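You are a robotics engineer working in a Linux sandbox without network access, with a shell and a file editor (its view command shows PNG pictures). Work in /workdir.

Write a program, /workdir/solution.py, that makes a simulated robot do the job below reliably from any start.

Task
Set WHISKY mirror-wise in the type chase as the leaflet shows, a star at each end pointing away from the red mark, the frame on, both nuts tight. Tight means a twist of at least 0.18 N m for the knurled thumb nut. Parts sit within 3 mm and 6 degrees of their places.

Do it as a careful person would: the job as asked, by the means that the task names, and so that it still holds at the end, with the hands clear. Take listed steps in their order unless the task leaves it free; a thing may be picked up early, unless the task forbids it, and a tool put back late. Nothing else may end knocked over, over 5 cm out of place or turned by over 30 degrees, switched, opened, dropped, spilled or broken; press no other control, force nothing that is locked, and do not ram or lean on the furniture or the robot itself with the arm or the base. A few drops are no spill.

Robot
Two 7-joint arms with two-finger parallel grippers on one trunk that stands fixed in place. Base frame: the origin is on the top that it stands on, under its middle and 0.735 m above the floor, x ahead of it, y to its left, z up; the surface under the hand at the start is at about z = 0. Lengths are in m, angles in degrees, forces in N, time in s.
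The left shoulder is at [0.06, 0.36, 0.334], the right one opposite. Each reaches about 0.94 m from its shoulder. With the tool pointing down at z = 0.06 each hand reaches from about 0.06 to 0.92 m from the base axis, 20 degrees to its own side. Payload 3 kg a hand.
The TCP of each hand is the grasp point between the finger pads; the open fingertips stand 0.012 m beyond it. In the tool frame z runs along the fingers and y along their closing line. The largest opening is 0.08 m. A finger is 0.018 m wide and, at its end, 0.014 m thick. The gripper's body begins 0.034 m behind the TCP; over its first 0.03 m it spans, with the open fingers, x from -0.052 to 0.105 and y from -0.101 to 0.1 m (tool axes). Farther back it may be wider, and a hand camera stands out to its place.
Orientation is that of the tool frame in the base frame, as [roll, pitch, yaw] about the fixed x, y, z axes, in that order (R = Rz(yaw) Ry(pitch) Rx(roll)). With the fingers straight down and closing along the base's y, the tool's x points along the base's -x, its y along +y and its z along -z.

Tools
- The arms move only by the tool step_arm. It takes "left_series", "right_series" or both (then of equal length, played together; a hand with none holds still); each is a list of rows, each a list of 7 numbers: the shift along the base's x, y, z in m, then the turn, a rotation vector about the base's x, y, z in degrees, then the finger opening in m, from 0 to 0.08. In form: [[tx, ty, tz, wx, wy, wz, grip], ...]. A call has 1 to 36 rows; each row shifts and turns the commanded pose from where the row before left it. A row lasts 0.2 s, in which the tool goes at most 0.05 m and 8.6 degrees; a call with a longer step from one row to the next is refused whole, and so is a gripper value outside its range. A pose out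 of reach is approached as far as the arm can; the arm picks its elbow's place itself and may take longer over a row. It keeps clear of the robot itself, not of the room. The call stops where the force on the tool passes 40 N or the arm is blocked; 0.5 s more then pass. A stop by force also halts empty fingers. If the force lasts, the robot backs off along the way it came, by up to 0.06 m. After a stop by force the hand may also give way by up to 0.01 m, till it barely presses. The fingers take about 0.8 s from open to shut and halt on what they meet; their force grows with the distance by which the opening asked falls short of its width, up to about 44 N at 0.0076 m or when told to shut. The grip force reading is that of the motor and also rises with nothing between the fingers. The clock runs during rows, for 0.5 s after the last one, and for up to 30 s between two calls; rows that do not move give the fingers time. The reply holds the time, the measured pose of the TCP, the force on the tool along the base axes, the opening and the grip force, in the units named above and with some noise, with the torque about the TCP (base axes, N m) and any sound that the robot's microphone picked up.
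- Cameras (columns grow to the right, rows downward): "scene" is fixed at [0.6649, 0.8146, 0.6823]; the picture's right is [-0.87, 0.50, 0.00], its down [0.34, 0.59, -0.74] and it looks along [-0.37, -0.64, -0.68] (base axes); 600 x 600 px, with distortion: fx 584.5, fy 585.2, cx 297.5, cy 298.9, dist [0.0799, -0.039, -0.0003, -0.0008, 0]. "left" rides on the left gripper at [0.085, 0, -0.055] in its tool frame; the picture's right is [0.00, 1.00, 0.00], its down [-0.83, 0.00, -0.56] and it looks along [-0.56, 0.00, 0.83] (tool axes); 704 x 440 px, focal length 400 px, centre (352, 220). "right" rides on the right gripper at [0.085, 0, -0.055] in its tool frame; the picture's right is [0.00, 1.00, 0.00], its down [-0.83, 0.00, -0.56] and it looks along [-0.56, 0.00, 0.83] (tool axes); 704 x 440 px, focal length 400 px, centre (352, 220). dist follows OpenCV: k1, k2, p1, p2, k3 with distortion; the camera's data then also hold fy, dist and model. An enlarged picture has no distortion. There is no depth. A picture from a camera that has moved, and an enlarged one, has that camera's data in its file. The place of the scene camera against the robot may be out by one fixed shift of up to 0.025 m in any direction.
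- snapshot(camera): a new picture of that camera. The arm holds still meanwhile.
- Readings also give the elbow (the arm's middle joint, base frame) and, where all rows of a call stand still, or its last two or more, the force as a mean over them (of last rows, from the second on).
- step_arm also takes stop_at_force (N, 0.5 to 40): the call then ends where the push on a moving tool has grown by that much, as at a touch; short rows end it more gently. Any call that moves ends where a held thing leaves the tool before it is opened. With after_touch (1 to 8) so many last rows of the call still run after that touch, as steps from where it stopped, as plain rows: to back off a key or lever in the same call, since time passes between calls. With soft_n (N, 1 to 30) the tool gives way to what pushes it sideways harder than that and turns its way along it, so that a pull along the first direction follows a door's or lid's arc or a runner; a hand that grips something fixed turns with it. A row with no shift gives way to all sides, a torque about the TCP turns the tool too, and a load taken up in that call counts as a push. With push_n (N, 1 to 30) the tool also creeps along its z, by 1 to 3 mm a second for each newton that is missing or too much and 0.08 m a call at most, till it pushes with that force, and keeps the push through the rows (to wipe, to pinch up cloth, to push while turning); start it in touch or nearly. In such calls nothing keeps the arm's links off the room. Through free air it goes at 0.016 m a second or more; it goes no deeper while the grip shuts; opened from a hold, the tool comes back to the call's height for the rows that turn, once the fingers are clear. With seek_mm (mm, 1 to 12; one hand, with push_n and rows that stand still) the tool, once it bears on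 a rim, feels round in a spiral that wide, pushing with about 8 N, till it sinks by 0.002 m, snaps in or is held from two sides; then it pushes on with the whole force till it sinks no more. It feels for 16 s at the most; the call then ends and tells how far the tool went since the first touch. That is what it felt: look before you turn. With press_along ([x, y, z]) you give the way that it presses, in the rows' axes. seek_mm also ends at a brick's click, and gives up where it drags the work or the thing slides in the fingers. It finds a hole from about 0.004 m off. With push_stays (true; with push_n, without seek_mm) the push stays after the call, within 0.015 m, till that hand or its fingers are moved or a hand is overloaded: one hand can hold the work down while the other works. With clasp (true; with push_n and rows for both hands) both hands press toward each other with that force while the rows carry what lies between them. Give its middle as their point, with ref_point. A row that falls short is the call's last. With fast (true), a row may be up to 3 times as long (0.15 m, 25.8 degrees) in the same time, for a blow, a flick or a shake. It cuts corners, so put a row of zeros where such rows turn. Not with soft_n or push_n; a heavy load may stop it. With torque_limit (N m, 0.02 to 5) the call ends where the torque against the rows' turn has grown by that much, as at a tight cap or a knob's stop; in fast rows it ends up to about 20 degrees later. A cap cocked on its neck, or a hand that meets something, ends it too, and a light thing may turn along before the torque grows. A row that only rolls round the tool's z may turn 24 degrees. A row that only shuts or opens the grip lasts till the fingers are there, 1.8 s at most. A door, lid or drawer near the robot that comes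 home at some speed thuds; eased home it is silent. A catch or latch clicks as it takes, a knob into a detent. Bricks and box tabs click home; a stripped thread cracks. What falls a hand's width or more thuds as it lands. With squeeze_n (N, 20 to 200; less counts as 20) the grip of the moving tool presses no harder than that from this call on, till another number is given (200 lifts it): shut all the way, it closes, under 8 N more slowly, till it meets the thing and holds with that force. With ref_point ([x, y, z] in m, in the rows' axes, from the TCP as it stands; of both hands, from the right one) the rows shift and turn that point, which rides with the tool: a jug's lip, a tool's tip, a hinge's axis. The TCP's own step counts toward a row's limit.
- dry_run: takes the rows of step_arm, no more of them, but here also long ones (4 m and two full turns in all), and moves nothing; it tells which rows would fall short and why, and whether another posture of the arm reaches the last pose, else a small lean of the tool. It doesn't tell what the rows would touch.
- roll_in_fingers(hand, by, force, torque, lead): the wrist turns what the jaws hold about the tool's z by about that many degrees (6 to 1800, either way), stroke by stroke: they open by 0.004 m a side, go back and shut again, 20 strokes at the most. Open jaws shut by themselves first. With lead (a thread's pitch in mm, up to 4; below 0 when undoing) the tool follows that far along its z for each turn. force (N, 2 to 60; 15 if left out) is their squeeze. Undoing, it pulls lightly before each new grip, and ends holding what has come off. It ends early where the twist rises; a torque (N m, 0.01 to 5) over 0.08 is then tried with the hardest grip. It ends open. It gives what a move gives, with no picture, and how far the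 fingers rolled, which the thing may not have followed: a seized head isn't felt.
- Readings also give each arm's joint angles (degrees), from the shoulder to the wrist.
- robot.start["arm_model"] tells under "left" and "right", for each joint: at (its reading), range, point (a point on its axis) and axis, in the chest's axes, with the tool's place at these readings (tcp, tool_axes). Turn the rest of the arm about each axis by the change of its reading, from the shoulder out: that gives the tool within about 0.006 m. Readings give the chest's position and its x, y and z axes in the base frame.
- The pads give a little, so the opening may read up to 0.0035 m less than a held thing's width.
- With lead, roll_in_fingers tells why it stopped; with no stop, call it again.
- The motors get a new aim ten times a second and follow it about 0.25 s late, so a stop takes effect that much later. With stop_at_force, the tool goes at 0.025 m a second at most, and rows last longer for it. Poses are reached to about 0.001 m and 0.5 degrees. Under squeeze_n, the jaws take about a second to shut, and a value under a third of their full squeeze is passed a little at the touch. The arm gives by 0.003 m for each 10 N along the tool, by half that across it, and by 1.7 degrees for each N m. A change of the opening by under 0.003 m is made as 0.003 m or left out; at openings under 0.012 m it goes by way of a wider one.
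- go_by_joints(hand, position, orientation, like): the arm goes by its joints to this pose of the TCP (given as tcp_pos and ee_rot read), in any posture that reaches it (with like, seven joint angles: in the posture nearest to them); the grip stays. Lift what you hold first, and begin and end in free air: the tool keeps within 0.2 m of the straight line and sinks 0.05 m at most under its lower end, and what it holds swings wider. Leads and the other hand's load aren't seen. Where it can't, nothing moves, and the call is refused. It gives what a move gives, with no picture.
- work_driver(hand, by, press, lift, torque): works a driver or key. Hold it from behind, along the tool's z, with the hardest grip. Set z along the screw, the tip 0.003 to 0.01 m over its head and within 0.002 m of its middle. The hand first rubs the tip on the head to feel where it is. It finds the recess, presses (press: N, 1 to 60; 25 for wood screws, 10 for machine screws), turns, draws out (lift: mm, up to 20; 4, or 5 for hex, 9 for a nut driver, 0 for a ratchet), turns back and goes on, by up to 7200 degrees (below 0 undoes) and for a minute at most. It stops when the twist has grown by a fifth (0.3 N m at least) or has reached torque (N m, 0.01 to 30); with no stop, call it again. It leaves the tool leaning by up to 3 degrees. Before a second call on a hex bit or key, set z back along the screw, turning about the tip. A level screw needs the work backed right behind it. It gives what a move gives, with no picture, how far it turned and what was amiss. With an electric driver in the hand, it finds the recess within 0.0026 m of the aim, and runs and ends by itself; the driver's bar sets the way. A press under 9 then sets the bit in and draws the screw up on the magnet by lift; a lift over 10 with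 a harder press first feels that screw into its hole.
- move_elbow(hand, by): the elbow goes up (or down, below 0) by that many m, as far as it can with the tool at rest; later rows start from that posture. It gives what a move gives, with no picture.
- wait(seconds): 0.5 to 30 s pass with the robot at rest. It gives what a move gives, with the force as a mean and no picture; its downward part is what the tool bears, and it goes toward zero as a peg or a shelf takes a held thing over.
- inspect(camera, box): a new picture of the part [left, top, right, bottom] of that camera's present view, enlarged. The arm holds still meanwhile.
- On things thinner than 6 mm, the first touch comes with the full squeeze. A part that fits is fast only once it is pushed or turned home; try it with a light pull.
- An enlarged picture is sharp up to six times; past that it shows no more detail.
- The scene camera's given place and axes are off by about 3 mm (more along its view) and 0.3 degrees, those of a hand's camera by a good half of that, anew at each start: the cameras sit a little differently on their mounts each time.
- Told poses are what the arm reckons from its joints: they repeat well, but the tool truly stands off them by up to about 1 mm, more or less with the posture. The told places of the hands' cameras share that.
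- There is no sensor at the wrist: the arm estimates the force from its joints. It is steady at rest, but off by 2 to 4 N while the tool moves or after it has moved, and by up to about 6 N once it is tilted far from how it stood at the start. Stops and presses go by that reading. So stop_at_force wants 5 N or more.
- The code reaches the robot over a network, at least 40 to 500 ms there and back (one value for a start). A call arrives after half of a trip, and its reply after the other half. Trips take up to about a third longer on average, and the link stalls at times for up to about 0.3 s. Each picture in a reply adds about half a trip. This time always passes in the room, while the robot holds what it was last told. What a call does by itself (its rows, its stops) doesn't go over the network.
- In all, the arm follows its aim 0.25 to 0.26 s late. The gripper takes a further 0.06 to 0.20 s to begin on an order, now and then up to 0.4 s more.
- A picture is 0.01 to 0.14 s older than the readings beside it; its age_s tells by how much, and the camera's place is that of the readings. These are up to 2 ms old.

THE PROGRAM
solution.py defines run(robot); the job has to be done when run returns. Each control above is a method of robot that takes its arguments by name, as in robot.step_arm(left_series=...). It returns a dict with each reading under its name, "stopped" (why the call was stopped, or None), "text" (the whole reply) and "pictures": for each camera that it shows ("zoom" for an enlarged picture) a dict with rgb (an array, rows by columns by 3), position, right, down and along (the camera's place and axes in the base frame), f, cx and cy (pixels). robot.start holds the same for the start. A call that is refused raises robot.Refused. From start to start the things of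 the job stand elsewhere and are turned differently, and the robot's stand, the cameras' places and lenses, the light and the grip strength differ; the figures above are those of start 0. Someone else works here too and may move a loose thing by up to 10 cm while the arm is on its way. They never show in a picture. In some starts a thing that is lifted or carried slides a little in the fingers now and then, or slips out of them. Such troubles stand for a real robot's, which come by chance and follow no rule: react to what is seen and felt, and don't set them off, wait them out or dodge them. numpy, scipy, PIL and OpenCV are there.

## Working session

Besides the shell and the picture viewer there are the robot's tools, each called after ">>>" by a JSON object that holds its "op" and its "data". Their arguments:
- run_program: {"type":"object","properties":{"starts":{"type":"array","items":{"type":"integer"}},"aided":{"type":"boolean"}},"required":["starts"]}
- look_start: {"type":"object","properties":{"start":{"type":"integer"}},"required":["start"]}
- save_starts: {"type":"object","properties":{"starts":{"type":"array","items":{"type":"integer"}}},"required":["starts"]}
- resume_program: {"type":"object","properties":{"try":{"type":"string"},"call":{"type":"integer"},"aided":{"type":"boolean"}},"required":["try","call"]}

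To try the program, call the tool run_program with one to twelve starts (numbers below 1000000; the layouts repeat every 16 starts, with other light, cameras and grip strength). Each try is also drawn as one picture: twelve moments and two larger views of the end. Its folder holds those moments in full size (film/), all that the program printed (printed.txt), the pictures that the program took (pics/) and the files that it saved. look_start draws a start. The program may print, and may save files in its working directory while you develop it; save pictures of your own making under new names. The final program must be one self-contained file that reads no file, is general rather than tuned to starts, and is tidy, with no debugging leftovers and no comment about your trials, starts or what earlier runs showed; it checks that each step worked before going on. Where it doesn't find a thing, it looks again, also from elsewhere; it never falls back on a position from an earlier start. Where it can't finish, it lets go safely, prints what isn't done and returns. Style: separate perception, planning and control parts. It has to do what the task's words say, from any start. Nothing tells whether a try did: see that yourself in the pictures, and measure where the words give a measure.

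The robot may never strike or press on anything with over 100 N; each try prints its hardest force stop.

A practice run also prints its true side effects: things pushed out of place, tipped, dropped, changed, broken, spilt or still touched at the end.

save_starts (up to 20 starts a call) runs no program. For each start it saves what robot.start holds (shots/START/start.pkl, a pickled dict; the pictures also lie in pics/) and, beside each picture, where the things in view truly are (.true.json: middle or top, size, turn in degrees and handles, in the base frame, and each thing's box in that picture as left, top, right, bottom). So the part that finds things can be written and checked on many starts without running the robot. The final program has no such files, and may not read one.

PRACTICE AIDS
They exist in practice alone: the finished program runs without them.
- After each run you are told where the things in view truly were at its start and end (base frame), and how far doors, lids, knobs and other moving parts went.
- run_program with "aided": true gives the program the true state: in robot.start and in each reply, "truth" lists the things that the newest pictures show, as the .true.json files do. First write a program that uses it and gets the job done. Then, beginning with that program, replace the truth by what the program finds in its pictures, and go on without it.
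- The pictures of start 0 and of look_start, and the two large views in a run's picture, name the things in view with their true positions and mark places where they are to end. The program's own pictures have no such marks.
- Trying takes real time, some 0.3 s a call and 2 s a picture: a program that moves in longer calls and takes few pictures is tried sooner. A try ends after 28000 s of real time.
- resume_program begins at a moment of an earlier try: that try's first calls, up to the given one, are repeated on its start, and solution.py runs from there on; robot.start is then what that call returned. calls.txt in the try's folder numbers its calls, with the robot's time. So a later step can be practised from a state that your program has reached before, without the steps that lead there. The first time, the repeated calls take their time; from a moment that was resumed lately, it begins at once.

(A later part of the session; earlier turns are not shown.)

```bash
cd /workdir && wc -l src/*.py && cat build.py && cat src/dev.py
```

```text
  186 src/a_head.py
  501 src/b_perception.py
  286 src/c_planning.py
  186 src/d_control.py
  113 src/dev.py
  294 src/e_job.py
   28 src/x1.py
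 1594 total
import sys,glob
parts=[open(f).read().rstrip('\n')+'\n' for f in sorted(glob.glob('/workdir/src/[a-e]_*.py'))]
src='\n\n'.join(parts)
open('/workdir/tmp/sol.py','w').write(src)
for extra in sys.argv[1:]:
    if ':' in extra:
        import pickle,base64
        r,c=extra.split(':'); L=pickle.load(open(glob.glob(f'/workdir/runs/{r}*/log.pkl')[0],'rb'))
        src+='\nRESUME='+repr(base64.b64encode(pickle.dumps((L['states'][int(c) if c!='end' else c],L['start']))).decode())+'\n'; continue
    src+='\n\n'+open(f'/workdir/src/{extra}.py').read()
open('/workdir/solution.py','w').write(src)
compile(src,'solution.py','exec')
print('built',len(src.splitlines()),'lines')
# ---------------- development hooks (not part of the final program)
import pickle, sys, traceback, time
np.set_printoptions(precision=2, suppress=True, linewidth=200)
LOG = dict(views=[], fits=[], states={}); DEV = dict(truth=[], job=None)

import builtins
_LINES = []
def _log(*a): _LINES.append(' '.join(map(str, a)))
def print(*a):
    _log('PRINT', *a); builtins.print(*a)
def _who(n=2):
    f = sys._getframe(n); names = []
    while f and len(names) < 3:
        if not f.f_code.co_name.startswith(('_', '<')): names.append(f.f_code.co_name)
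        f = f.f_back
    return '<'.join(names)
def _tname(t):
    n = t['name']
    if 'star' in n and 'type' in n: return 'star'
    if 'letter' in n: return n.split()[2].upper()
    for k in ('rest', 'chase', 'frame', 'nut', 'leaflet'):
        if k in n: return k
def _tpose(t):
    k = _tname(t); p = pose_of(t['centre'][0]*1e3, t['centre'][1]*1e3, t['foot_top_z'][0]*1e3, yaw=t['yaw'])
    return p @ pose_of(y={'chase': -11, 'leaflet': -96.5}.get(k, 0))
def _six(d): return np.r_[d[:3, 3], Rotation.from_matrix(d[:3, :3]).as_euler('xyz', degrees=True)]
def _vs_truth(kind, pose):
    c = [t for t in DEV['truth'] if _tname(t) == kind]
    if not c: return ''
    t = min(c, key=lambda t: apart(_tpose(t), pose)); d = _six(inverse(_tpose(t)) @ pose)
    n = 360/PERIOD.get(kind, 360); d[5] = wrap(n*d[5])/n
    return f"truth {d[0]:.1f} {d[1]:.1f} {d[2]:.1f} yaw {d[5]:.1f} tilt {t['tilt']}"
def _flat(p): return p and (p.kind, None if p.pose is None else p.pose.copy(), p.score, [_flat(m) for m in p.members])
def _part(f): return f and Part(f[0], f[1], f[2], tuple(map(_part, f[3])))
def _state(j):
    s = j.scene
    return dict(working=j.working, chase=_flat(s.chase), leaflet=_flat(s.leaflet), rest=_flat(s.rest), loose=[_flat(p) for p in s.loose], standing=list(s.standing),
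        hands={k: dict(mount=h.mount, calibrated=h.calibrated, opening=h.opening, held=_flat(h.held), held_width=h.held_width) for k, h in j.hands.items()})
def resumed(robot):
    import base64
    st, start = pickle.loads(base64.b64decode(RESUME)); now = dict(robot.start)
    start['pictures'] = {k: dict(f=f, rgb=np.zeros((440, 704, 3))) for k, f in start['pictures'].items()}
    robot.start = start; j = Job(robot); s = j.scene; j.working = st['working']
    j.hands['left'].readings.update(now); j.hands['left'].readings.update(robot.wait(seconds=0.5))
    s.chase, s.leaflet, s.rest, s.loose, s.standing = _part(st['chase']), _part(st['leaflet']), _part(st['rest']), [_part(p) for p in st['loose']], st['standing']
    for k, h in j.hands.items(): vars(h).update(st['hands'][k], held=_part(st['hands'][k]['held']))
    return j
class _Robot:
    def __init__(s, r): s.r = r; s.start = r.start; s.Refused = r.Refused; s.n = 0
    def __getattr__(s, name):
        def call(**kw):
            if DEV['job']: LOG['states'][s.n] = _state(DEV['job'])
            try: rep = getattr(s.r, name)(**kw)
            finally: s.n += 1
            if rep.get('truth') is not None: DEV['truth'] = rep['truth']
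            if rep.get('pictures'): DEV['pic'] = list(rep['pictures'].values())[0]
            return rep
        return call
_send = Hand.send
def _dev_send(self, steps, openings=None, **o):
    r = '!'
    try:
        r = _send(self, steps, openings, **o); return r
    finally:
        p = self.pose; rel = ''
        ch = DEV['job'].scene.chase if DEV['job'] else None
        if ch is not None and self.held is not None: rel = f"load@chase {_six(inverse(ch.pose) @ self.load().pose)}"
        _log(f"#{self.robot.n} {self.readings['clock']:.0f}s {self.side[0]} {_who()} n{len(steps)} {p[:3,3]} h{heading_of(p):.1f} p{pitch_of(p):.1f} F{self.read('force')} Tz{self.read('torque')[2]} w{self.width:.1f} q{np.round(self.read('joint angles')).astype(int).tolist()} {rel} {r or ''}")
Hand.send = _dev_send
_look = Hand.view_of
def _dev_look(self, picture):
    v = _look(self, picture); v.id = len(LOG['views']); pic = dict(picture)
    pic['png'] = cv2.imencode('.png', np.ascontiguousarray(pic.pop('rgb')), [cv2.IMWRITE_PNG_COMPRESSION, 1])[1].tobytes()
    LOG['views'].append(dict(pic=pic, who=_who(), side=self.side, tool=self.pose, width=self.width, mount=self.mount, truth=DEV['truth'], call=self.robot.n,
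        held=self.held and (self.held.kind, self.held.pose.copy()), hidden=[tuple(b) for b in v.hidden_by]))
    _log(f"#{self.robot.n} view {v.id} {_who()} f{v.focal:.0f}")
    return v
Hand.view_of = _dev_look
_fit = fit_edges
def fit_edges(views, part, spread, boxes=(), **kw):
    r = _fit(views, part, spread, boxes, **kw); who = _who()
    if not who.startswith('find_'):
        LOG['fits'].append(dict(views=[v.id for v in views], kind=part.kind, pose=part.pose.copy(), spread=spread, boxes=[tuple(b) for b in boxes], kw=kw, who=who, out=r.pose, support=r.support,
            members=[(m.kind, m.pose) for m in getattr(part, 'members', ())]))
        _log(f"   fit{len(LOG['fits'])-1} {part.kind} {who} move {_six(inverse(part.pose) @ r.pose)} support {r.support} {_vs_truth(part.kind, r.pose)}")
    return r
_calibrate = calibrate
def calibrate(fits, mount):
    r = _calibrate(fits, mount); _log('   mount', _six(r[0]), 'scatter', round(r[2], 3)); return r
_survey = Job.survey
def _dev_survey(self, *a, **k):
    try: return _survey(self, *a, **k)
    finally:
        s = self.scene
        for p in [s.chase, s.leaflet, *s.loose]:
            if p: _log(f"   seen {p.kind} {p.score:.2f} {_six(p.pose)} {_vs_truth(p.kind, p.pose)}")
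Job.survey = _dev_survey
_init = Job.__init__
def _dev_init(self, robot): _init(self, robot); DEV['job'] = self
Job.__init__ = _dev_init
_run = run
def run(robot):
    DEV['truth'] = robot.start.get('truth') or []; t = time.time()
    if 'arm_model' in robot.start and 'RESUME' not in globals(): LOG['start'] = dict(robot.start, pictures={k: p['f'] for k, p in robot.start['pictures'].items()})
    else: LOG['start'] = pickle.loads(__import__('base64').b64decode(RESUME))[1]
    try: globals().get('experiment', _run)(_Robot(robot))
    except Exception: print(traceback.format_exc())
    if DEV['job']:
        LOG['states']['end'] = _state(DEV['job'])
        for p in DEV['job'].scene.chase.members if DEV['job'].scene.chase else (): _log('fitted', p.kind, p.pose is not None and _six(p.pose))
    _log('real time', round(time.time()-t), 'cpu', round(time.process_time()))
    open('log.txt', 'w').write('\n'.join(_LINES)+'\n')
    pickle.dump(LOG, open('log.pkl', 'wb'))
```

```bash
cd /workdir && cat src/a_head.py && cat src/d_control.py
```

```text
"""Set WHISKY mirror-wise in the type chase, put the frame on and tighten both nuts.

The file has five parts: geometry, perception, planning, control and the job itself.
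Lengths are in mm and angles in degrees, except where the robot is spoken to. A pose is a
4 x 4 matrix. A part's origin is the middle of its underside. The chase's y axis points away
from the red mark, and a type's y axis points to the top of its glyph.
"""
from collections import Counter, namedtuple
from contextlib import suppress
from dataclasses import dataclass, replace
from functools import lru_cache
from itertools import chain, islice, product

import cv2
import numpy as np
from scipy.spatial.transform import Rotation

# ======================================================================================
# Geometry
# ======================================================================================

CHASE = (269.8, 59.8, 22.0)
POCKET = (174.4, 27.7)
POCKET_FLOOR = 11.0
TAB = (79.5, 22.0, 9.3)
MARK = (7.35, -27.35, -16.8)    # the red triangle: half its width, y of its base and of its tip
STUD_X, STUD_TOP = 113.0, 43.0
FRAME = (264.0, 44.0, 8.0)
WINDOW = (176.0, 22.0)
FRAME_HOLE = 3.85
FRAME_SEAT = 22.5
REST = (190.0, 60.0, 14.0)
NUT_RADIUS, NUT_HEIGHT, NUT_PITCH = 13.6, 13.0, 1.0
NUT_FACE, NUT_BORE, NUT_COLLAR = 12.9, 3.95, 4.3    # radii on its top; height under its knurl
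TYPE_WIDTH = {"star": 23.1, "W": 29.3, "H": 24.7, "I": 14.1, "S": 17.1, "K": 21.6, "Y": 20.1}
BODY_DEPTH, BODY_TOP, GLYPH_TOP = 20.0, 36.0, 38.0
FOOT_DEPTH, FOOT_TOP = 25.8, 9.0
LEAFLET_WIDTH, LEAFLET_LENGTH, LEAFLET_LEAN = 420.0, 320.0, 35.0

# The leaflet's order of setting: from right to left as seen from the red mark.
LINE = ("star", "W", "H", "I", "S", "K", "Y", "star")

# The turn after which a part looks and fits the same again, where that is less than a full one.
PERIOD = {"H": 180, "I": 180, "S": 180, "frame": 180, "nut": 30}


def mirrored(half):
    return half + [(-x, y) for x, y in reversed(half) if x != 0]


def half_turned(half):
    return half + [(-x, -y) for x, y in half]


# Outlines of the glyphs as they look on the types from above, counter-clockwise.
GLYPHS = {
    "star": mirrored([(0, -4.1), (5, -7.4), (3.3, -1.6), (8.1, 2.1), (2.1, 2.2), (0, 7.9)]),
    "W": mirrored([(0, 1.4), (4.1, -7.7), (5.1, -8.5), (6.3, -8.2), (6.8, -7.5), (12, 6.2),
                   (13.5, 6.2), (13.5, 8), (8, 8), (8, 6.2), (8.8, 6.2), (5.3, -3.2),
                   (1.3, 5.5), (0.5, 6.3)]),
    "H": mirrored([(6.1, -1.5), (6.1, -6.2), (4.85, -6.2), (4.85, -8), (10.3, -8), (10.3, -6.2),
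                   (9, -6.2), (9, 6.2), (10.3, 6.2), (10.3, 8), (4.85, 8), (4.85, 6.2),
                   (6.1, 6.2), (6.1, 1.5)]),
    "I": mirrored([(2.75, -8), (2.75, -6.2), (1.45, -6.2), (1.45, 6.2), (2.75, 6.2), (2.75, 8)]),
    "S": half_turned([(-0.3, 8.2), (-2, 8), (-3.6, 7.4), (-5.2, 6.1), (-5.7, 5.2), (-3.4, 3.6),
                      (-2.1, 4.9), (-0.2, 5.4), (1.1, 5.2), (2.9, 4.3), (3.2, 3.7), (3.2, 3),
                      (2, 1.8), (-2.1, 1.2), (-4.7, -0.2), (-5.9, -1.7), (-6.2, -3.7),
                      (-5.7, -5.4), (-3.8, -7.2), (-1.6, -8.1)]),
    "K": [(-9.8, 8), (-9.8, 6.2), (-7.9, 6.2), (-1, 1.1), (-8.2, -6.2), (-9.8, -6.2), (-9.8, -8),
          (-4.4, -8), (-4.3, -6.4), (1.5, -0.6), (4.6, -2.8), (4.6, -6.2), (3.3, -6.2), (3.3, -8),
          (8.8, -8), (8.8, -6.2), (7.5, -6.2), (7.5, 6.2), (8.8, 6.2), (8.8, 8), (3.3, 8),
          (3.3, 6.2), (4.6, 6.2), (4.6, 0.8), (-4.1, 6.8), (-4.4, 8)],
    "Y": mirrored([(2.75, -8), (2.75, -6.2), (1.5, -6.2), (1.5, -0.6), (7.4, 6.2), (9, 6.2),
                   (9, 8), (3.6, 8), (3.6, 6.2), (0, 2.2)]),
}

# A box, given by its pose and by its lowest and highest corner in that pose's axes.
Box = namedtuple("Box", "pose low high")


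@dataclass(eq=False)
class Part:
    """A thing of the job: a glyph's name, "nut", "frame", "chase", "rest" or "leaflet".

    Members are parts that go with it; their poses are in its axes.
    """
    kind: str
    pose: np.ndarray
    score: float = 1.0
    members: tuple = ()


def pose_of(x=0.0, y=0.0, z=0.0, roll=0.0, pitch=0.0, yaw=0.0):
    pose = np.eye(4)
    pose[:3, :3] = Rotation.from_euler("xyz", [roll, pitch, yaw], degrees=True).as_matrix()
    pose[:3, 3] = x, y, z
    return pose


def inverse(pose):
    return np.linalg.inv(pose)


def transform(pose, points):
    return np.asarray(points, float) @ pose[:3, :3].T + pose[:3, 3]


def raised(pose, height):
    return pose_of(z=height) @ pose


def yaw_of(pose):
    return np.degrees(np.arctan2(pose[1, 0], pose[0, 0]))


def tilt_of(pose):
    return np.degrees(np.arccos(np.clip(pose[2, 2], -1, 1)))


def wrap(angle):
    return (angle + 180.0) % 360.0 - 180.0


def apart(a, b):
    """Level distance between two poses."""
    return np.linalg.norm(a[:2, 3] - b[:2, 3])


def difference(start, end):
    """Shift and rotation vector, in the base's axes, that lead from one pose to another."""
    turn = Rotation.from_matrix(end[:3, :3] @ start[:3, :3].T).as_rotvec(degrees=True)
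    return np.r_[end[:3, 3] - start[:3, 3], turn]


def stepped(pose, step):
    """The pose after a shift and a rotation vector in the base's axes."""
    result = pose.copy()
    result[:3, :3] = Rotation.from_rotvec(step[3:], degrees=True).as_matrix() @ pose[:3, :3]
    result[:3, 3] += step[:3]
    return result


def block(pose, length, width, top, bottom=0.0, x=0.0, y=0.0):
    return Box(pose, np.array([x - length / 2, y - width / 2, bottom]),
               np.array([x + length / 2, y + width / 2, top]))


def members_of(part):
    """A part's members in the base frame."""
    return [Part(member.kind, part.pose @ member.pose) for member in part.members]


def twins_of(part):
    """All the poses that describe a part equally well."""
    return [part.pose @ pose_of(yaw=yaw) for yaw in range(0, 360, PERIOD.get(part.kind, 360))]


def boxes_of(part):
    """The room that a part takes up."""
    pose = part.pose
    if part.kind == "chase":
        return [block(pose, *CHASE), block(pose, *TAB, y=(CHASE[1] + TAB[1]) / 2),
                block(pose, 6, 6, STUD_TOP, x=STUD_X), block(pose, 6, 6, STUD_TOP, x=-STUD_X)]
    if part.kind == "frame":
        rail, end = (FRAME[1] - WINDOW[1]) / 2, (FRAME[0] - WINDOW[0]) / 2
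        return [box for side in (-1, 1) for box in (
            block(pose, FRAME[0], rail, FRAME[2], y=side * (FRAME[1] - rail) / 2),
            block(pose, end, FRAME[1], FRAME[2], x=side * (FRAME[0] - end) / 2))]
    if part.kind == "rest":
        return [block(pose, REST[0], 20, REST[2])] + [
            block(pose, 12, REST[1], REST[2], x=side * (REST[0] / 2 - 6)) for side in (-1, 1)]
    if part.kind == "nut":
        return [block(pose, 2 * NUT_RADIUS, 2 * NUT_RADIUS, NUT_HEIGHT)]
    if part.kind == "leaflet":
        sheet = pose @ pose_of(roll=-LEAFLET_LEAN)
        return [block(sheet, LEAFLET_WIDTH, 150, LEAFLET_LENGTH, y=75)]
    width = TYPE_WIDTH[part.kind]
    return [block(pose, width, BODY_DEPTH, BODY_TOP), block(pose, width, FOOT_DEPTH, FOOT_TOP)]


def finger_boxes(tool, opening):
    """The room that the two fingers take up."""
    return [box for side in (-1, 1) for box in (
        block(tool, 18, 14, 12, -7, y=side * (opening / 2 + 7)),
        block(tool, 20, 20, -7, -20, y=side * (opening / 2 + 10)),
        block(tool, 21, 26, -20, -36, y=side * (opening / 2 + 13)))]
# ======================================================================================
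# Control
# ======================================================================================

MOST_ROWS = 36
STILL = np.zeros(6)


class Setback(Exception):
    """A step did not work, but may be tried again."""


class NoWay(Setback):
    """A hand cannot get to a pose; it has not moved."""


class Dropped(Setback):
    """The held part has left the fingers."""


class Stuck(Exception):
    """The job cannot be finished."""


def steps_along(poses, shift, turn):
    """Eased steps along a line of poses, none longer than shift and turn."""
    moves = [difference(a, b) for a, b in zip(poses, poses[1:])]
    costs = [max(np.linalg.norm(move[:3]) / shift, np.linalg.norm(move[3:]) / turn, 1e-6) for move in moves]
    marks = np.r_[0, np.cumsum(costs)]
    if marks[-1] < 0.02:
        return []
    count = int(np.ceil(marks[-1] + 0.7))
    speeds = np.minimum(1, np.minimum(np.arange(count) + 0.7, np.arange(count)[::-1] + 0.6))
    path = [poses[0]]
    for mark in np.cumsum(speeds) / speeds.sum() * marks[-1]:
        leg = min(np.searchsorted(marks, mark), len(moves)) - 1
        path.append(stepped(poses[leg], moves[leg] * (mark - marks[leg]) / costs[leg]))
    return [difference(a, b) for a, b in zip(path, path[1:])]


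class Hand:
    """One arm with its gripper and camera. Both hands share the newest readings."""

    def __init__(self, robot, side, readings):
        self.robot, self.side, self.readings = robot, side, readings
        chest = np.eye(4)
        chest[:3, :3] = np.transpose(readings["chest axes"])
        chest[:3, 3] = 1000 * np.array(readings["chest position"])
        self.arm = Kinematics(readings["arm_model"][side], chest, self.pose)
        picture = readings["pictures"][side]
        self.size, self.focal = np.array(picture["rgb"].shape[1::-1]), picture["f"]
        self.opening = 80.0
        self.mount, self.calibrated = np.eye(4), False
        self.held, self.held_width = None, 0.0    # the held part has its pose in the tool's axes

    def read(self, name):
        return self.readings[f"{self.side}_{name}"]

    @property
    def pose(self):
        return pose_of(*1000 * np.array(self.read("tcp_pos")), *self.read("ee_rot"))

    @property
    def width(self):
        return 1000 * self.read("width")

    def rows(self, steps, openings=None):
        openings = openings or [self.opening] * len(steps)
        return [[*map(float, step[:3] / 1000), *map(float, step[3:]), opening / 1000]
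                for step, opening in zip(steps, openings)]

    def send(self, steps, openings=None, **options):
        """Play steps; the answer is why they were stopped, or None."""
        rows, stopped = self.rows(steps, openings), None
        while rows and not stopped:
            reply = self.robot.step_arm(**{f"{self.side}_series": rows[:MOST_ROWS]}, **options)
            self.readings.update(reply)
            rows, stopped = rows[MOST_ROWS:], reply["stopped"]
            if self.held and self.width < self.held_width - 4:
                kind, self.held = self.held.kind, None
                raise Dropped(f"the {kind} slipped out of the fingers")
        return stopped

    def can_follow(self, poses):
        """Ask the robot whether the arm can go through some poses."""
        steps = [difference(a, b) for a, b in zip([self.pose, *poses], poses)]
        reply = self.robot.dry_run(**{f"{self.side}_series": self.rows(steps)})
        return not reply.get(f"{self.side} hand would fall short")

    def follow(self, legs):
        """Travel through free air, coming to rest at the end of each leg."""
        steps = []
        for leg in legs:
            part = steps_along(leg, 35.0, 7.5)
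            steps += part + [STILL] * bool(part)
        stopped = self.send(steps + [STILL])
        miss = difference(self.pose, legs[-1][-1])
        if stopped or np.linalg.norm(miss[:3]) > 8 or np.linalg.norm(miss[3:]) > 4:
            raise Setback(f"the {self.side} hand did not get where it was to go")

    def elbow_aside(self):
        """Whether the elbow has swung well out of the upright plane through shoulder and hand."""
        plane = pose_of(*self.arm.shoulder, yaw=self.arm.polar(self.pose)[0])
        return abs(transform(inverse(plane), 1000 * np.array(self.read("elbow")))[1]) > 90

    def raise_elbow(self):
        if self.elbow_aside():
            with suppress(self.robot.Refused):
                self.readings.update(self.robot.move_elbow(hand=self.side, by=0.3))

    def go_by(self, legs):
        """Follow a route. An elbow that the robot has swung aside is raised as soon as may be."""
        self.raise_elbow()
        poses = [pose for leg in legs for pose in leg[1:]]
        if self.elbow_aside():
            while poses and self.elbow_aside():
                piece, poses = poses[:4], poses[4:]
                self.follow([[self.pose, *piece]])
                self.raise_elbow()
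            legs = [[self.pose, *poses]]
        if poses:
            self.follow(legs)
            self.raise_elbow()

    def feel_to(self, goal, pace=4.0, force=8.0):
        """Go straight and slowly to a pose; the answer is whether something stopped the hand."""
        steps = steps_along([self.pose, goal], pace, 2.0)
        return bool(steps) and bool(self.send(steps + [STILL], stop_at_force=force))

    def settle(self, goal, shift=0.25, turn=0.3, rounds=4):
        """Work off the error that friction in the joints leaves.

        The error that may stay is shift along the closing line and turn about the vertical;
        every other way it is twice as much.
        """
        limits = np.array([2 * shift, shift, 2 * shift, 2 * turn, 2 * turn, turn])
        level = pose_of(yaw=heading_of(goal))[:3, :3]
        for _ in range(rounds):
            miss = difference(self.pose, goal)
            if np.all(np.abs(miss.reshape(2, 3) @ level).ravel() <= limits):
                break
            step = miss - np.clip(miss / 2, -0.35, 0.35)
            if self.send([step / 4] * 4 + [STILL], stop_at_force=8.0):
                break

    def lift(self, z=HOVER):
        if self.pose[2, 3] < z - 2:
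            self.send(steps_along([self.pose, at_height(self.pose, z)], 15.0, 5.0) + [STILL])

    def open(self, opening):
        self.held, self.opening = None, float(min(opening, 80.0))
        self.send([STILL])

    def shut(self):
        self.opening = 0.0
        self.send([STILL, STILL])

    def load(self):
        """The held part in the base frame."""
        return Part(self.held.kind, self.pose @ self.held.pose)

    def view_of(self, picture):
        return View(picture, self.mount, finger_boxes(self.pose, self.width + 1))

    def enlarged(self, low, high):
        box = [int(round(value)) for value in (*low, *high)]
        return self.robot.inspect(camera=self.side, box=box)["pictures"]["zoom"]

    def look(self):
        return self.view_of(self.robot.snapshot(camera=self.side)["pictures"][self.side])

    def look_at(self, points):
        """A picture that is enlarged round some points."""
        local = transform(inverse(self.pose @ CAMERA), points)
        pixels = local[:, :2] / local[:, 2:] * self.focal + self.size / 2
        half = self.size / 2 * np.clip(np.max((np.ptp(pixels, axis=0) + 24) / self.size), 0.25, 1.0)
        middle = np.clip((pixels.min(axis=0) + pixels.max(axis=0)) / 2, half, self.size - half)
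        return self.view_of(self.enlarged(middle - half, middle + half))

    def look_sharply(self):
        """The whole view at twice the size, joined from its four quarters."""
        half = self.size // 2
        tiles = [[self.enlarged(half * (column, row), half * (column + 1, row + 1))
                  for column in (0, 1)] for row in (0, 1)]
        rgb = np.vstack([np.hstack([tile["rgb"] for tile in row]) for row in tiles])
        return self.view_of(dict(tiles[0][0], rgb=rgb))
```

```bash
cd /workdir && cat src/e_job.py
```

```text
# ======================================================================================
# The job
# ======================================================================================

PARKING = {"left": (50.0, 420.0, 450.0), "right": (25.0, 330.0, 480.0)}    # bearing, radius, height

# Places for a hand's camera, high over the top: the hand, x, y, heading and pitch. The first
# four are always visited, the others while something is missing.
SURVEY = [("left", 380, 270, -45, 0), ("left", 260, 150, -45, CAMERA_DOWN),
          ("left", 380, 270, -45, CAMERA_DOWN), ("left", 500, 390, -45, CAMERA_DOWN),
          ("left", 370, 540, 20, CAMERA_DOWN), ("right", 250, -60, 55, CAMERA_DOWN),
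          ("right", 290, 200, 70, CAMERA_DOWN), ("left", 580, 500, 15, CAMERA_DOWN),
          ("left", 200, 640, 60, CAMERA_DOWN)]
TRIES = 5


def corners_of(part, margin=0.0):
    return np.vstack([transform(box.pose, list(product(*zip(box.low - margin, box.high + margin))))
                      for box in boxes_of(part)])


def all_boxes(parts):
    return [box for part in parts for box in boxes_of(part)]


class Job:
    def __init__(self, robot):
        readings = dict(robot.start)
        self.hands = {side: Hand(robot, side, readings) for side in ("left", "right")}
        self.arms = {side: hand.arm for side, hand in self.hands.items()}
        self.scene = Scene([arm.shoulder for arm in self.arms.values()])
        self.working = "right"

    # ---- Getting about

    def travel(self, hand, goal, then=()):
        """Go to a pose by a free way, from which the arm can also go on to some further poses."""
        routes = plan_routes(hand.arm, self.scene, hand.pose, hand.read("joint angles")[6], goal,
                             max(hand.width, hand.opening), hand.held)
        for legs in islice(routes, 4):
            if hand.can_follow([pose for leg in legs for pose in leg[1:]] + list(then)):
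                return hand.go_by(legs)
        raise NoWay(f"the {hand.side} hand has no free way")

    def park(self, hand):
        bearing, radius, height = PARKING[hand.side]
        spot = pose_of(*hand.arm.shoulder[:2], height, yaw=bearing) @ pose_of(x=radius)
        self.travel(hand, tool_pose(spot[:3, 3], bearing))

    def use(self, side):
        """Make room for one hand by parking the other."""
        if self.working != side:
            self.park(self.hands[self.working])
            self.working = side
        return self.hands[side]

    # ---- Looking

    def survey(self):
        """Look over the top till all that is still needed has been found."""
        scene, views, found = self.scene, [], []
        members = scene.chase.members if scene.chase else ()
        wanted = Counter(LINE + ("frame", "nut", "nut")) - Counter(part.kind for part in members)
        chase = frame = None
        for side, x, y, heading, pitch in SURVEY:
            hand = self.use(side)
            hand.opening = 80.0
            self.travel(hand, camera_over(x, y, 450, heading, pitch))
            views.append(hand.look_sharply() if pitch else hand.look())
            found += find_types(views[-1]) + find_nuts(views[-1]) if pitch else []
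            if len(views) < 4:
                continue
            scene.leaflet = scene.leaflet or find_leaflet(views)
            chase = chase or find_chase(views)
            frame = frame or (find_frame(views) if wanted["frame"] else None)
            if chase:
                scene.chase = replace(chase, members=members)
            if frame:
                scene.rest = scene.rest or Part("rest", at_height(frame.pose, 0))
            scene.loose = [frame] if frame else []
            scene.loose += distinct([part for part in found
                                     if gap_between(part.pose[None, :3, 3], scene.boxes()) > 8])
            if chase and scene.leaflet and not wanted - Counter(part.kind for part in scene.loose):
                break
        if not (chase and scene.leaflet):
            raise Stuck("the chase or the leaflet was not found")
        scene.standing += [part.pose[:2, 3] for part in scene.loose]

    def calibrate(self, hand):
        """Find how the camera sits on the hand, from looks at the chase as the wrist turns."""
        chase = self.scene.chase
        spots = [transform(chase.pose, (x, 0, HOVER)) for x in (0, 40, 80)]
        spot = max(spots, key=lambda spot: min(30, hand.arm.room(tool_pose(spot, hand.arm.polar(chase.pose)[0]))))
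        across = max((yaw_of(chase.pose) + 90, yaw_of(chase.pose) - 90),
                     key=lambda heading: min(hand.arm.roll_room(tool_pose(spot, heading + turn)) for turn in (-70, 0, 70)))
        headings = [across + turn for turn in (-70, 0, 70)]
        fits = []
        for heading in headings:
            self.travel(hand, tool_pose(spot, heading))
            fits.append(fit_edges([hand.look()], Part("chase", chase.pose), (9, 9, 3, 0.5, 0.5, 1.5),
                                  all_boxes(members_of(chase))))
        hand.mount, chase.pose, scatter = calibrate([Fit(chase.pose, None, fit.matches) for fit in fits], hand.mount)
        hand.calibrated = True

    def measure_chase(self, hand, view, with_members=False):
        """The chase's pose as the arm reckons it in its present posture."""
        chase, hidden = self.scene.chase, boxes_of(hand.load()) if hand.held else []
        if not with_members:
            chase, hidden = Part("chase", chase.pose), hidden + all_boxes(members_of(chase))
        fit = fit_edges([view], chase, (4, 4, 1.5, 0, 0, 1.5), hidden)
        if fit.support[1] < 0.3:
            raise Setback("the chase is not where it was")
        self.scene.chase.pose = at_height(fit.pose, 0)
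        return fit.pose

    def measure_load(self, hand, view):
        """Find how the held part sits in the fingers; it may slide and turn between the pads."""
        spread = {"frame": (4, 1.5, 2, 0.5, 3, 1), "nut": (4, 1.5, 3, 0, 6, 0)}.get(hand.held.kind, (4, 1.5, 4, 0, 6, 0))
        if abs(hand.held.pose[1, 1]) < 0.7:
            spread = np.array(spread)[[1, 0, 2, 4, 3, 5]]
        fit = fit_edges([view], hand.load(), spread)
        if min(fit.support[:2]) < 0.3:
            raise Setback(f"the {hand.held.kind} has moved in the fingers")
        hand.held.pose = inverse(hand.pose) @ fit.pose

    def measure_loose(self, hand, part):
        """The exact pose of a loose part that the hand hovers over."""
        view = hand.look_at(corners_of(part, 12))
        guess = part
        if part.kind in GLYPHS:
            guess = read_glyph(view, *part.pose[:2, 3], reach=12)
            if guess.kind != part.kind or guess.score < 0.6:
                raise Setback(f"the {part.kind} is not where it was")
            guess.pose = min(twins_of(guess), key=lambda pose: abs(wrap(yaw_of(pose) - yaw_of(part.pose))))
        spread = {"nut": (12, 12, 0, 0, 0, 0), "frame": (9, 9, 0, 0, 0, 2)}.get(part.kind, (2, 2, 0, 0, 0, 6))
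        fit = fit_edges([view], guess, spread)
        if min(fit.support[:2]) < 0.25:
            raise Setback(f"the {part.kind} is not where it was")
        return fit.pose

    def measure_member(self, hand, view, chase, member):
        """A part's pose in the chase, or None if it is not near the given one."""
        others = [other for other in self.scene.chase.members if other is not member]
        hidden = boxes_of(Part("chase", chase)) + all_boxes(members_of(Part("chase", chase, members=others)))
        fit = fit_edges([view], Part(member.kind, chase @ member.pose), (3, 2, 0, 0, 0, 3), hidden)
        return inverse(chase) @ fit.pose if fit.support[1] > 0.3 else None

    # ---- Taking parts

    def take(self, part, grasp):
        hand = self.use(grasp.side)
        if not hand.calibrated:
            self.calibrate(hand)
        hand.opening = grasp.width + JAW_PLAY
        tool = grasp.pose @ grasp.grip
        self.travel(hand, at_height(tool, HOVER), then=[tool])
        part.pose = self.measure_loose(hand, Part(part.kind, grasp.pose))
        tool = part.pose @ grasp.grip
        hand.follow([[hand.pose, at_height(tool, 70)]])
        if hand.feel_to(tool, 5.0, 10.0):
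            raise Setback(f"the fingers met something beside the {part.kind}")
        hand.settle(tool, 0.4, 0.6, 2)
        hand.shut()
        if not -3.0 < hand.width - grasp.width < 1.5:
            hand.open(grasp.width + JAW_PLAY)
            raise Setback(f"the fingers did not get the {part.kind}")
        hand.held, hand.held_width = Part(part.kind, inverse(grasp.grip)), hand.width
        self.scene.loose.remove(part)
        hand.lift()
        return hand

    def set_down(self, hand, place):
        pose = plan_set_down(self.arms, self.scene, hand.side, hand.held, place)
        if pose is None:
            raise Stuck(f"there is no room to set the {hand.held.kind} down")
        self.travel(hand, at_height(pose @ inverse(hand.held.pose), HOVER))
        self.measure_load(hand, hand.look())
        tool, kind = pose @ inverse(hand.held.pose), hand.held.kind
        hand.follow([[hand.pose, raised(tool, 15)]])
        hand.feel_to(raised(tool, -0.5), 2.0)
        pose = at_height(hand.load().pose, 0)
        hand.open(hand.width + 16)
        self.scene.loose.append(Part(kind, pose_of(*pose[:2, 3], yaw=yaw_of(pose))))
        hand.lift()

    def fetch(self, kind, place):
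        """Get a part into a hand, and bring it over its place in the chase."""
        for _ in range(3):
            parts = sorted((part for part in self.scene.loose if part.kind == kind), key=lambda part: -part.score)
            parts = sorted(parts[:2 if kind in ("star", "nut") else 1], key=lambda part: part.pose[1, 3] * np.sign(place[0, 3]))
            plans = [[(part, grasp) for grasp in plan_grasps(self.arms, self.scene, part, place)] for part in parts]
            plans = sorted(filter(None, plans), key=lambda plan: not plan[0][1].direct)
            for part, grasp in chain(*plans):
                with suppress(NoWay):
                    hand = self.take(part, grasp)
                    break
            else:
                raise Setback(f"no {kind} was found that a hand can take")
            if grasp.direct:
                self.travel(hand, at_height(self.scene.chase.pose @ place @ grasp.grip, HOVER))
                return hand
            self.set_down(hand, place)
        raise Setback(f"the {kind} could not be taken squarely")

    def aim(self, hand, place):
        """Look at the load and at the chase; the answer is the tool's pose that seats the load."""
        view = hand.look()
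        self.measure_load(hand, view)
        chase = self.measure_chase(hand, view, with_members=hand.held.kind == "frame")
        return chase @ place @ inverse(hand.held.pose)

    def shifted(self, tool, x=0.0, z=0.0):
        """A pose moved along the chase and upward."""
        return pose_of(*self.scene.chase.pose[:3, :3] @ (x, 0, z)) @ tool

    def let_go(self, hand, place):
        """Release the load, and check from above that it sits in its place."""
        member = Part(hand.held.kind, place)
        hand.open(hand.width + 14)
        hand.lift()
        view = hand.look()
        self.scene.chase.members += (member,)
        chase = self.measure_chase(hand, view)
        for part in self.scene.chase.members[-1:]:
            part.pose = self.measure_member(hand, view, chase, part)

    # ---- The steps

    def set_type(self, index):
        kind, place = LINE[index], slot_of(index)
        hand = self.fetch(kind, place)
        last = index == len(LINE) - 1
        gap, rim = 0.6 if last else 1.5, CHASE[2] - POCKET_FLOOR + 2.5
        tool = self.aim(hand, place)
        if hand.feel_to(self.shifted(tool, -3.5, rim), 5.0):
            raise Setback(f"the {kind} met something over the chase")
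        tool = self.aim(hand, place)
        hand.feel_to(self.shifted(tool, -gap, rim), 1.0)
        hand.settle(self.shifted(tool, -gap, rim), 0.4)
        if hand.feel_to(self.shifted(tool, -gap, 1.3), 1.5):
            raise Setback(f"the {kind} does not go into the pocket")
        hand.settle(self.shifted(tool, -gap, 1.3), 0.25, rounds=6)
        hand.feel_to(self.shifted(tool, -gap if last else 0.7, 0.2), 0.6)
        self.let_go(hand, place)

    def check_line(self):
        hand = self.hands[self.working]
        chase = self.scene.chase
        heading = yaw_of(chase.pose) + 180 * (abs(wrap(heading_of(hand.pose) - yaw_of(chase.pose))) > 90)
        hand.opening = 80.0
        self.travel(hand, tool_pose(chase.pose[:3, 3] + (0, 0, HOVER + 10), heading) @ pose_of(x=FRAME_GRIP_X))
        view = hand.look()
        pose = self.measure_chase(hand, view)
        for member in chase.members:
            member.pose = self.measure_member(hand, view, pose, member)

    def set_frame(self):
        place = pose_of(0.3, 0, FRAME_SEAT)
        hand = self.fetch("frame", place)
        over = POCKET_FLOOR + GLYPH_TOP - FRAME_SEAT
        tool = self.aim(hand, place)
        if hand.feel_to(raised(tool, over + 3), 5.0):
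            raise Setback("the frame met something over the chase")
        for _ in range(4):
            tool = self.aim(hand, place)
            hand.settle(raised(tool, over), 0.2, 0.15, 8)
            hand.feel_to(raised(tool, -1), 1.5)
            if hand.pose[2, 3] < tool[2, 3] + 1.5:
                return self.let_go(hand, place)
            hand.feel_to(raised(tool, over + 1), 3.0, 20.0)
        raise Setback("the frame does not go over the types")

    def set_nut(self, side):
        place = pose_of(side * STUD_X, 0, FRAME_SEAT + FRAME[2])
        hand = self.fetch("nut", place)
        tool = self.aim(hand, place)
        over = STUD_TOP - place[2, 3] + 1.5
        hand.feel_to(raised(tool, over + 18), 5.0)
        tool = self.aim(hand, place)
        raise Stuck("stop here")

    def do(self):
        self.survey()
        for index in range(len(LINE)):
            self.set_type(index)
        self.check_line()
        self.set_frame()
        for side in (1, -1):
            self.set_nut(side)
        self.park(self.hands[self.working])


def run(robot):
    Job(robot).do()
```

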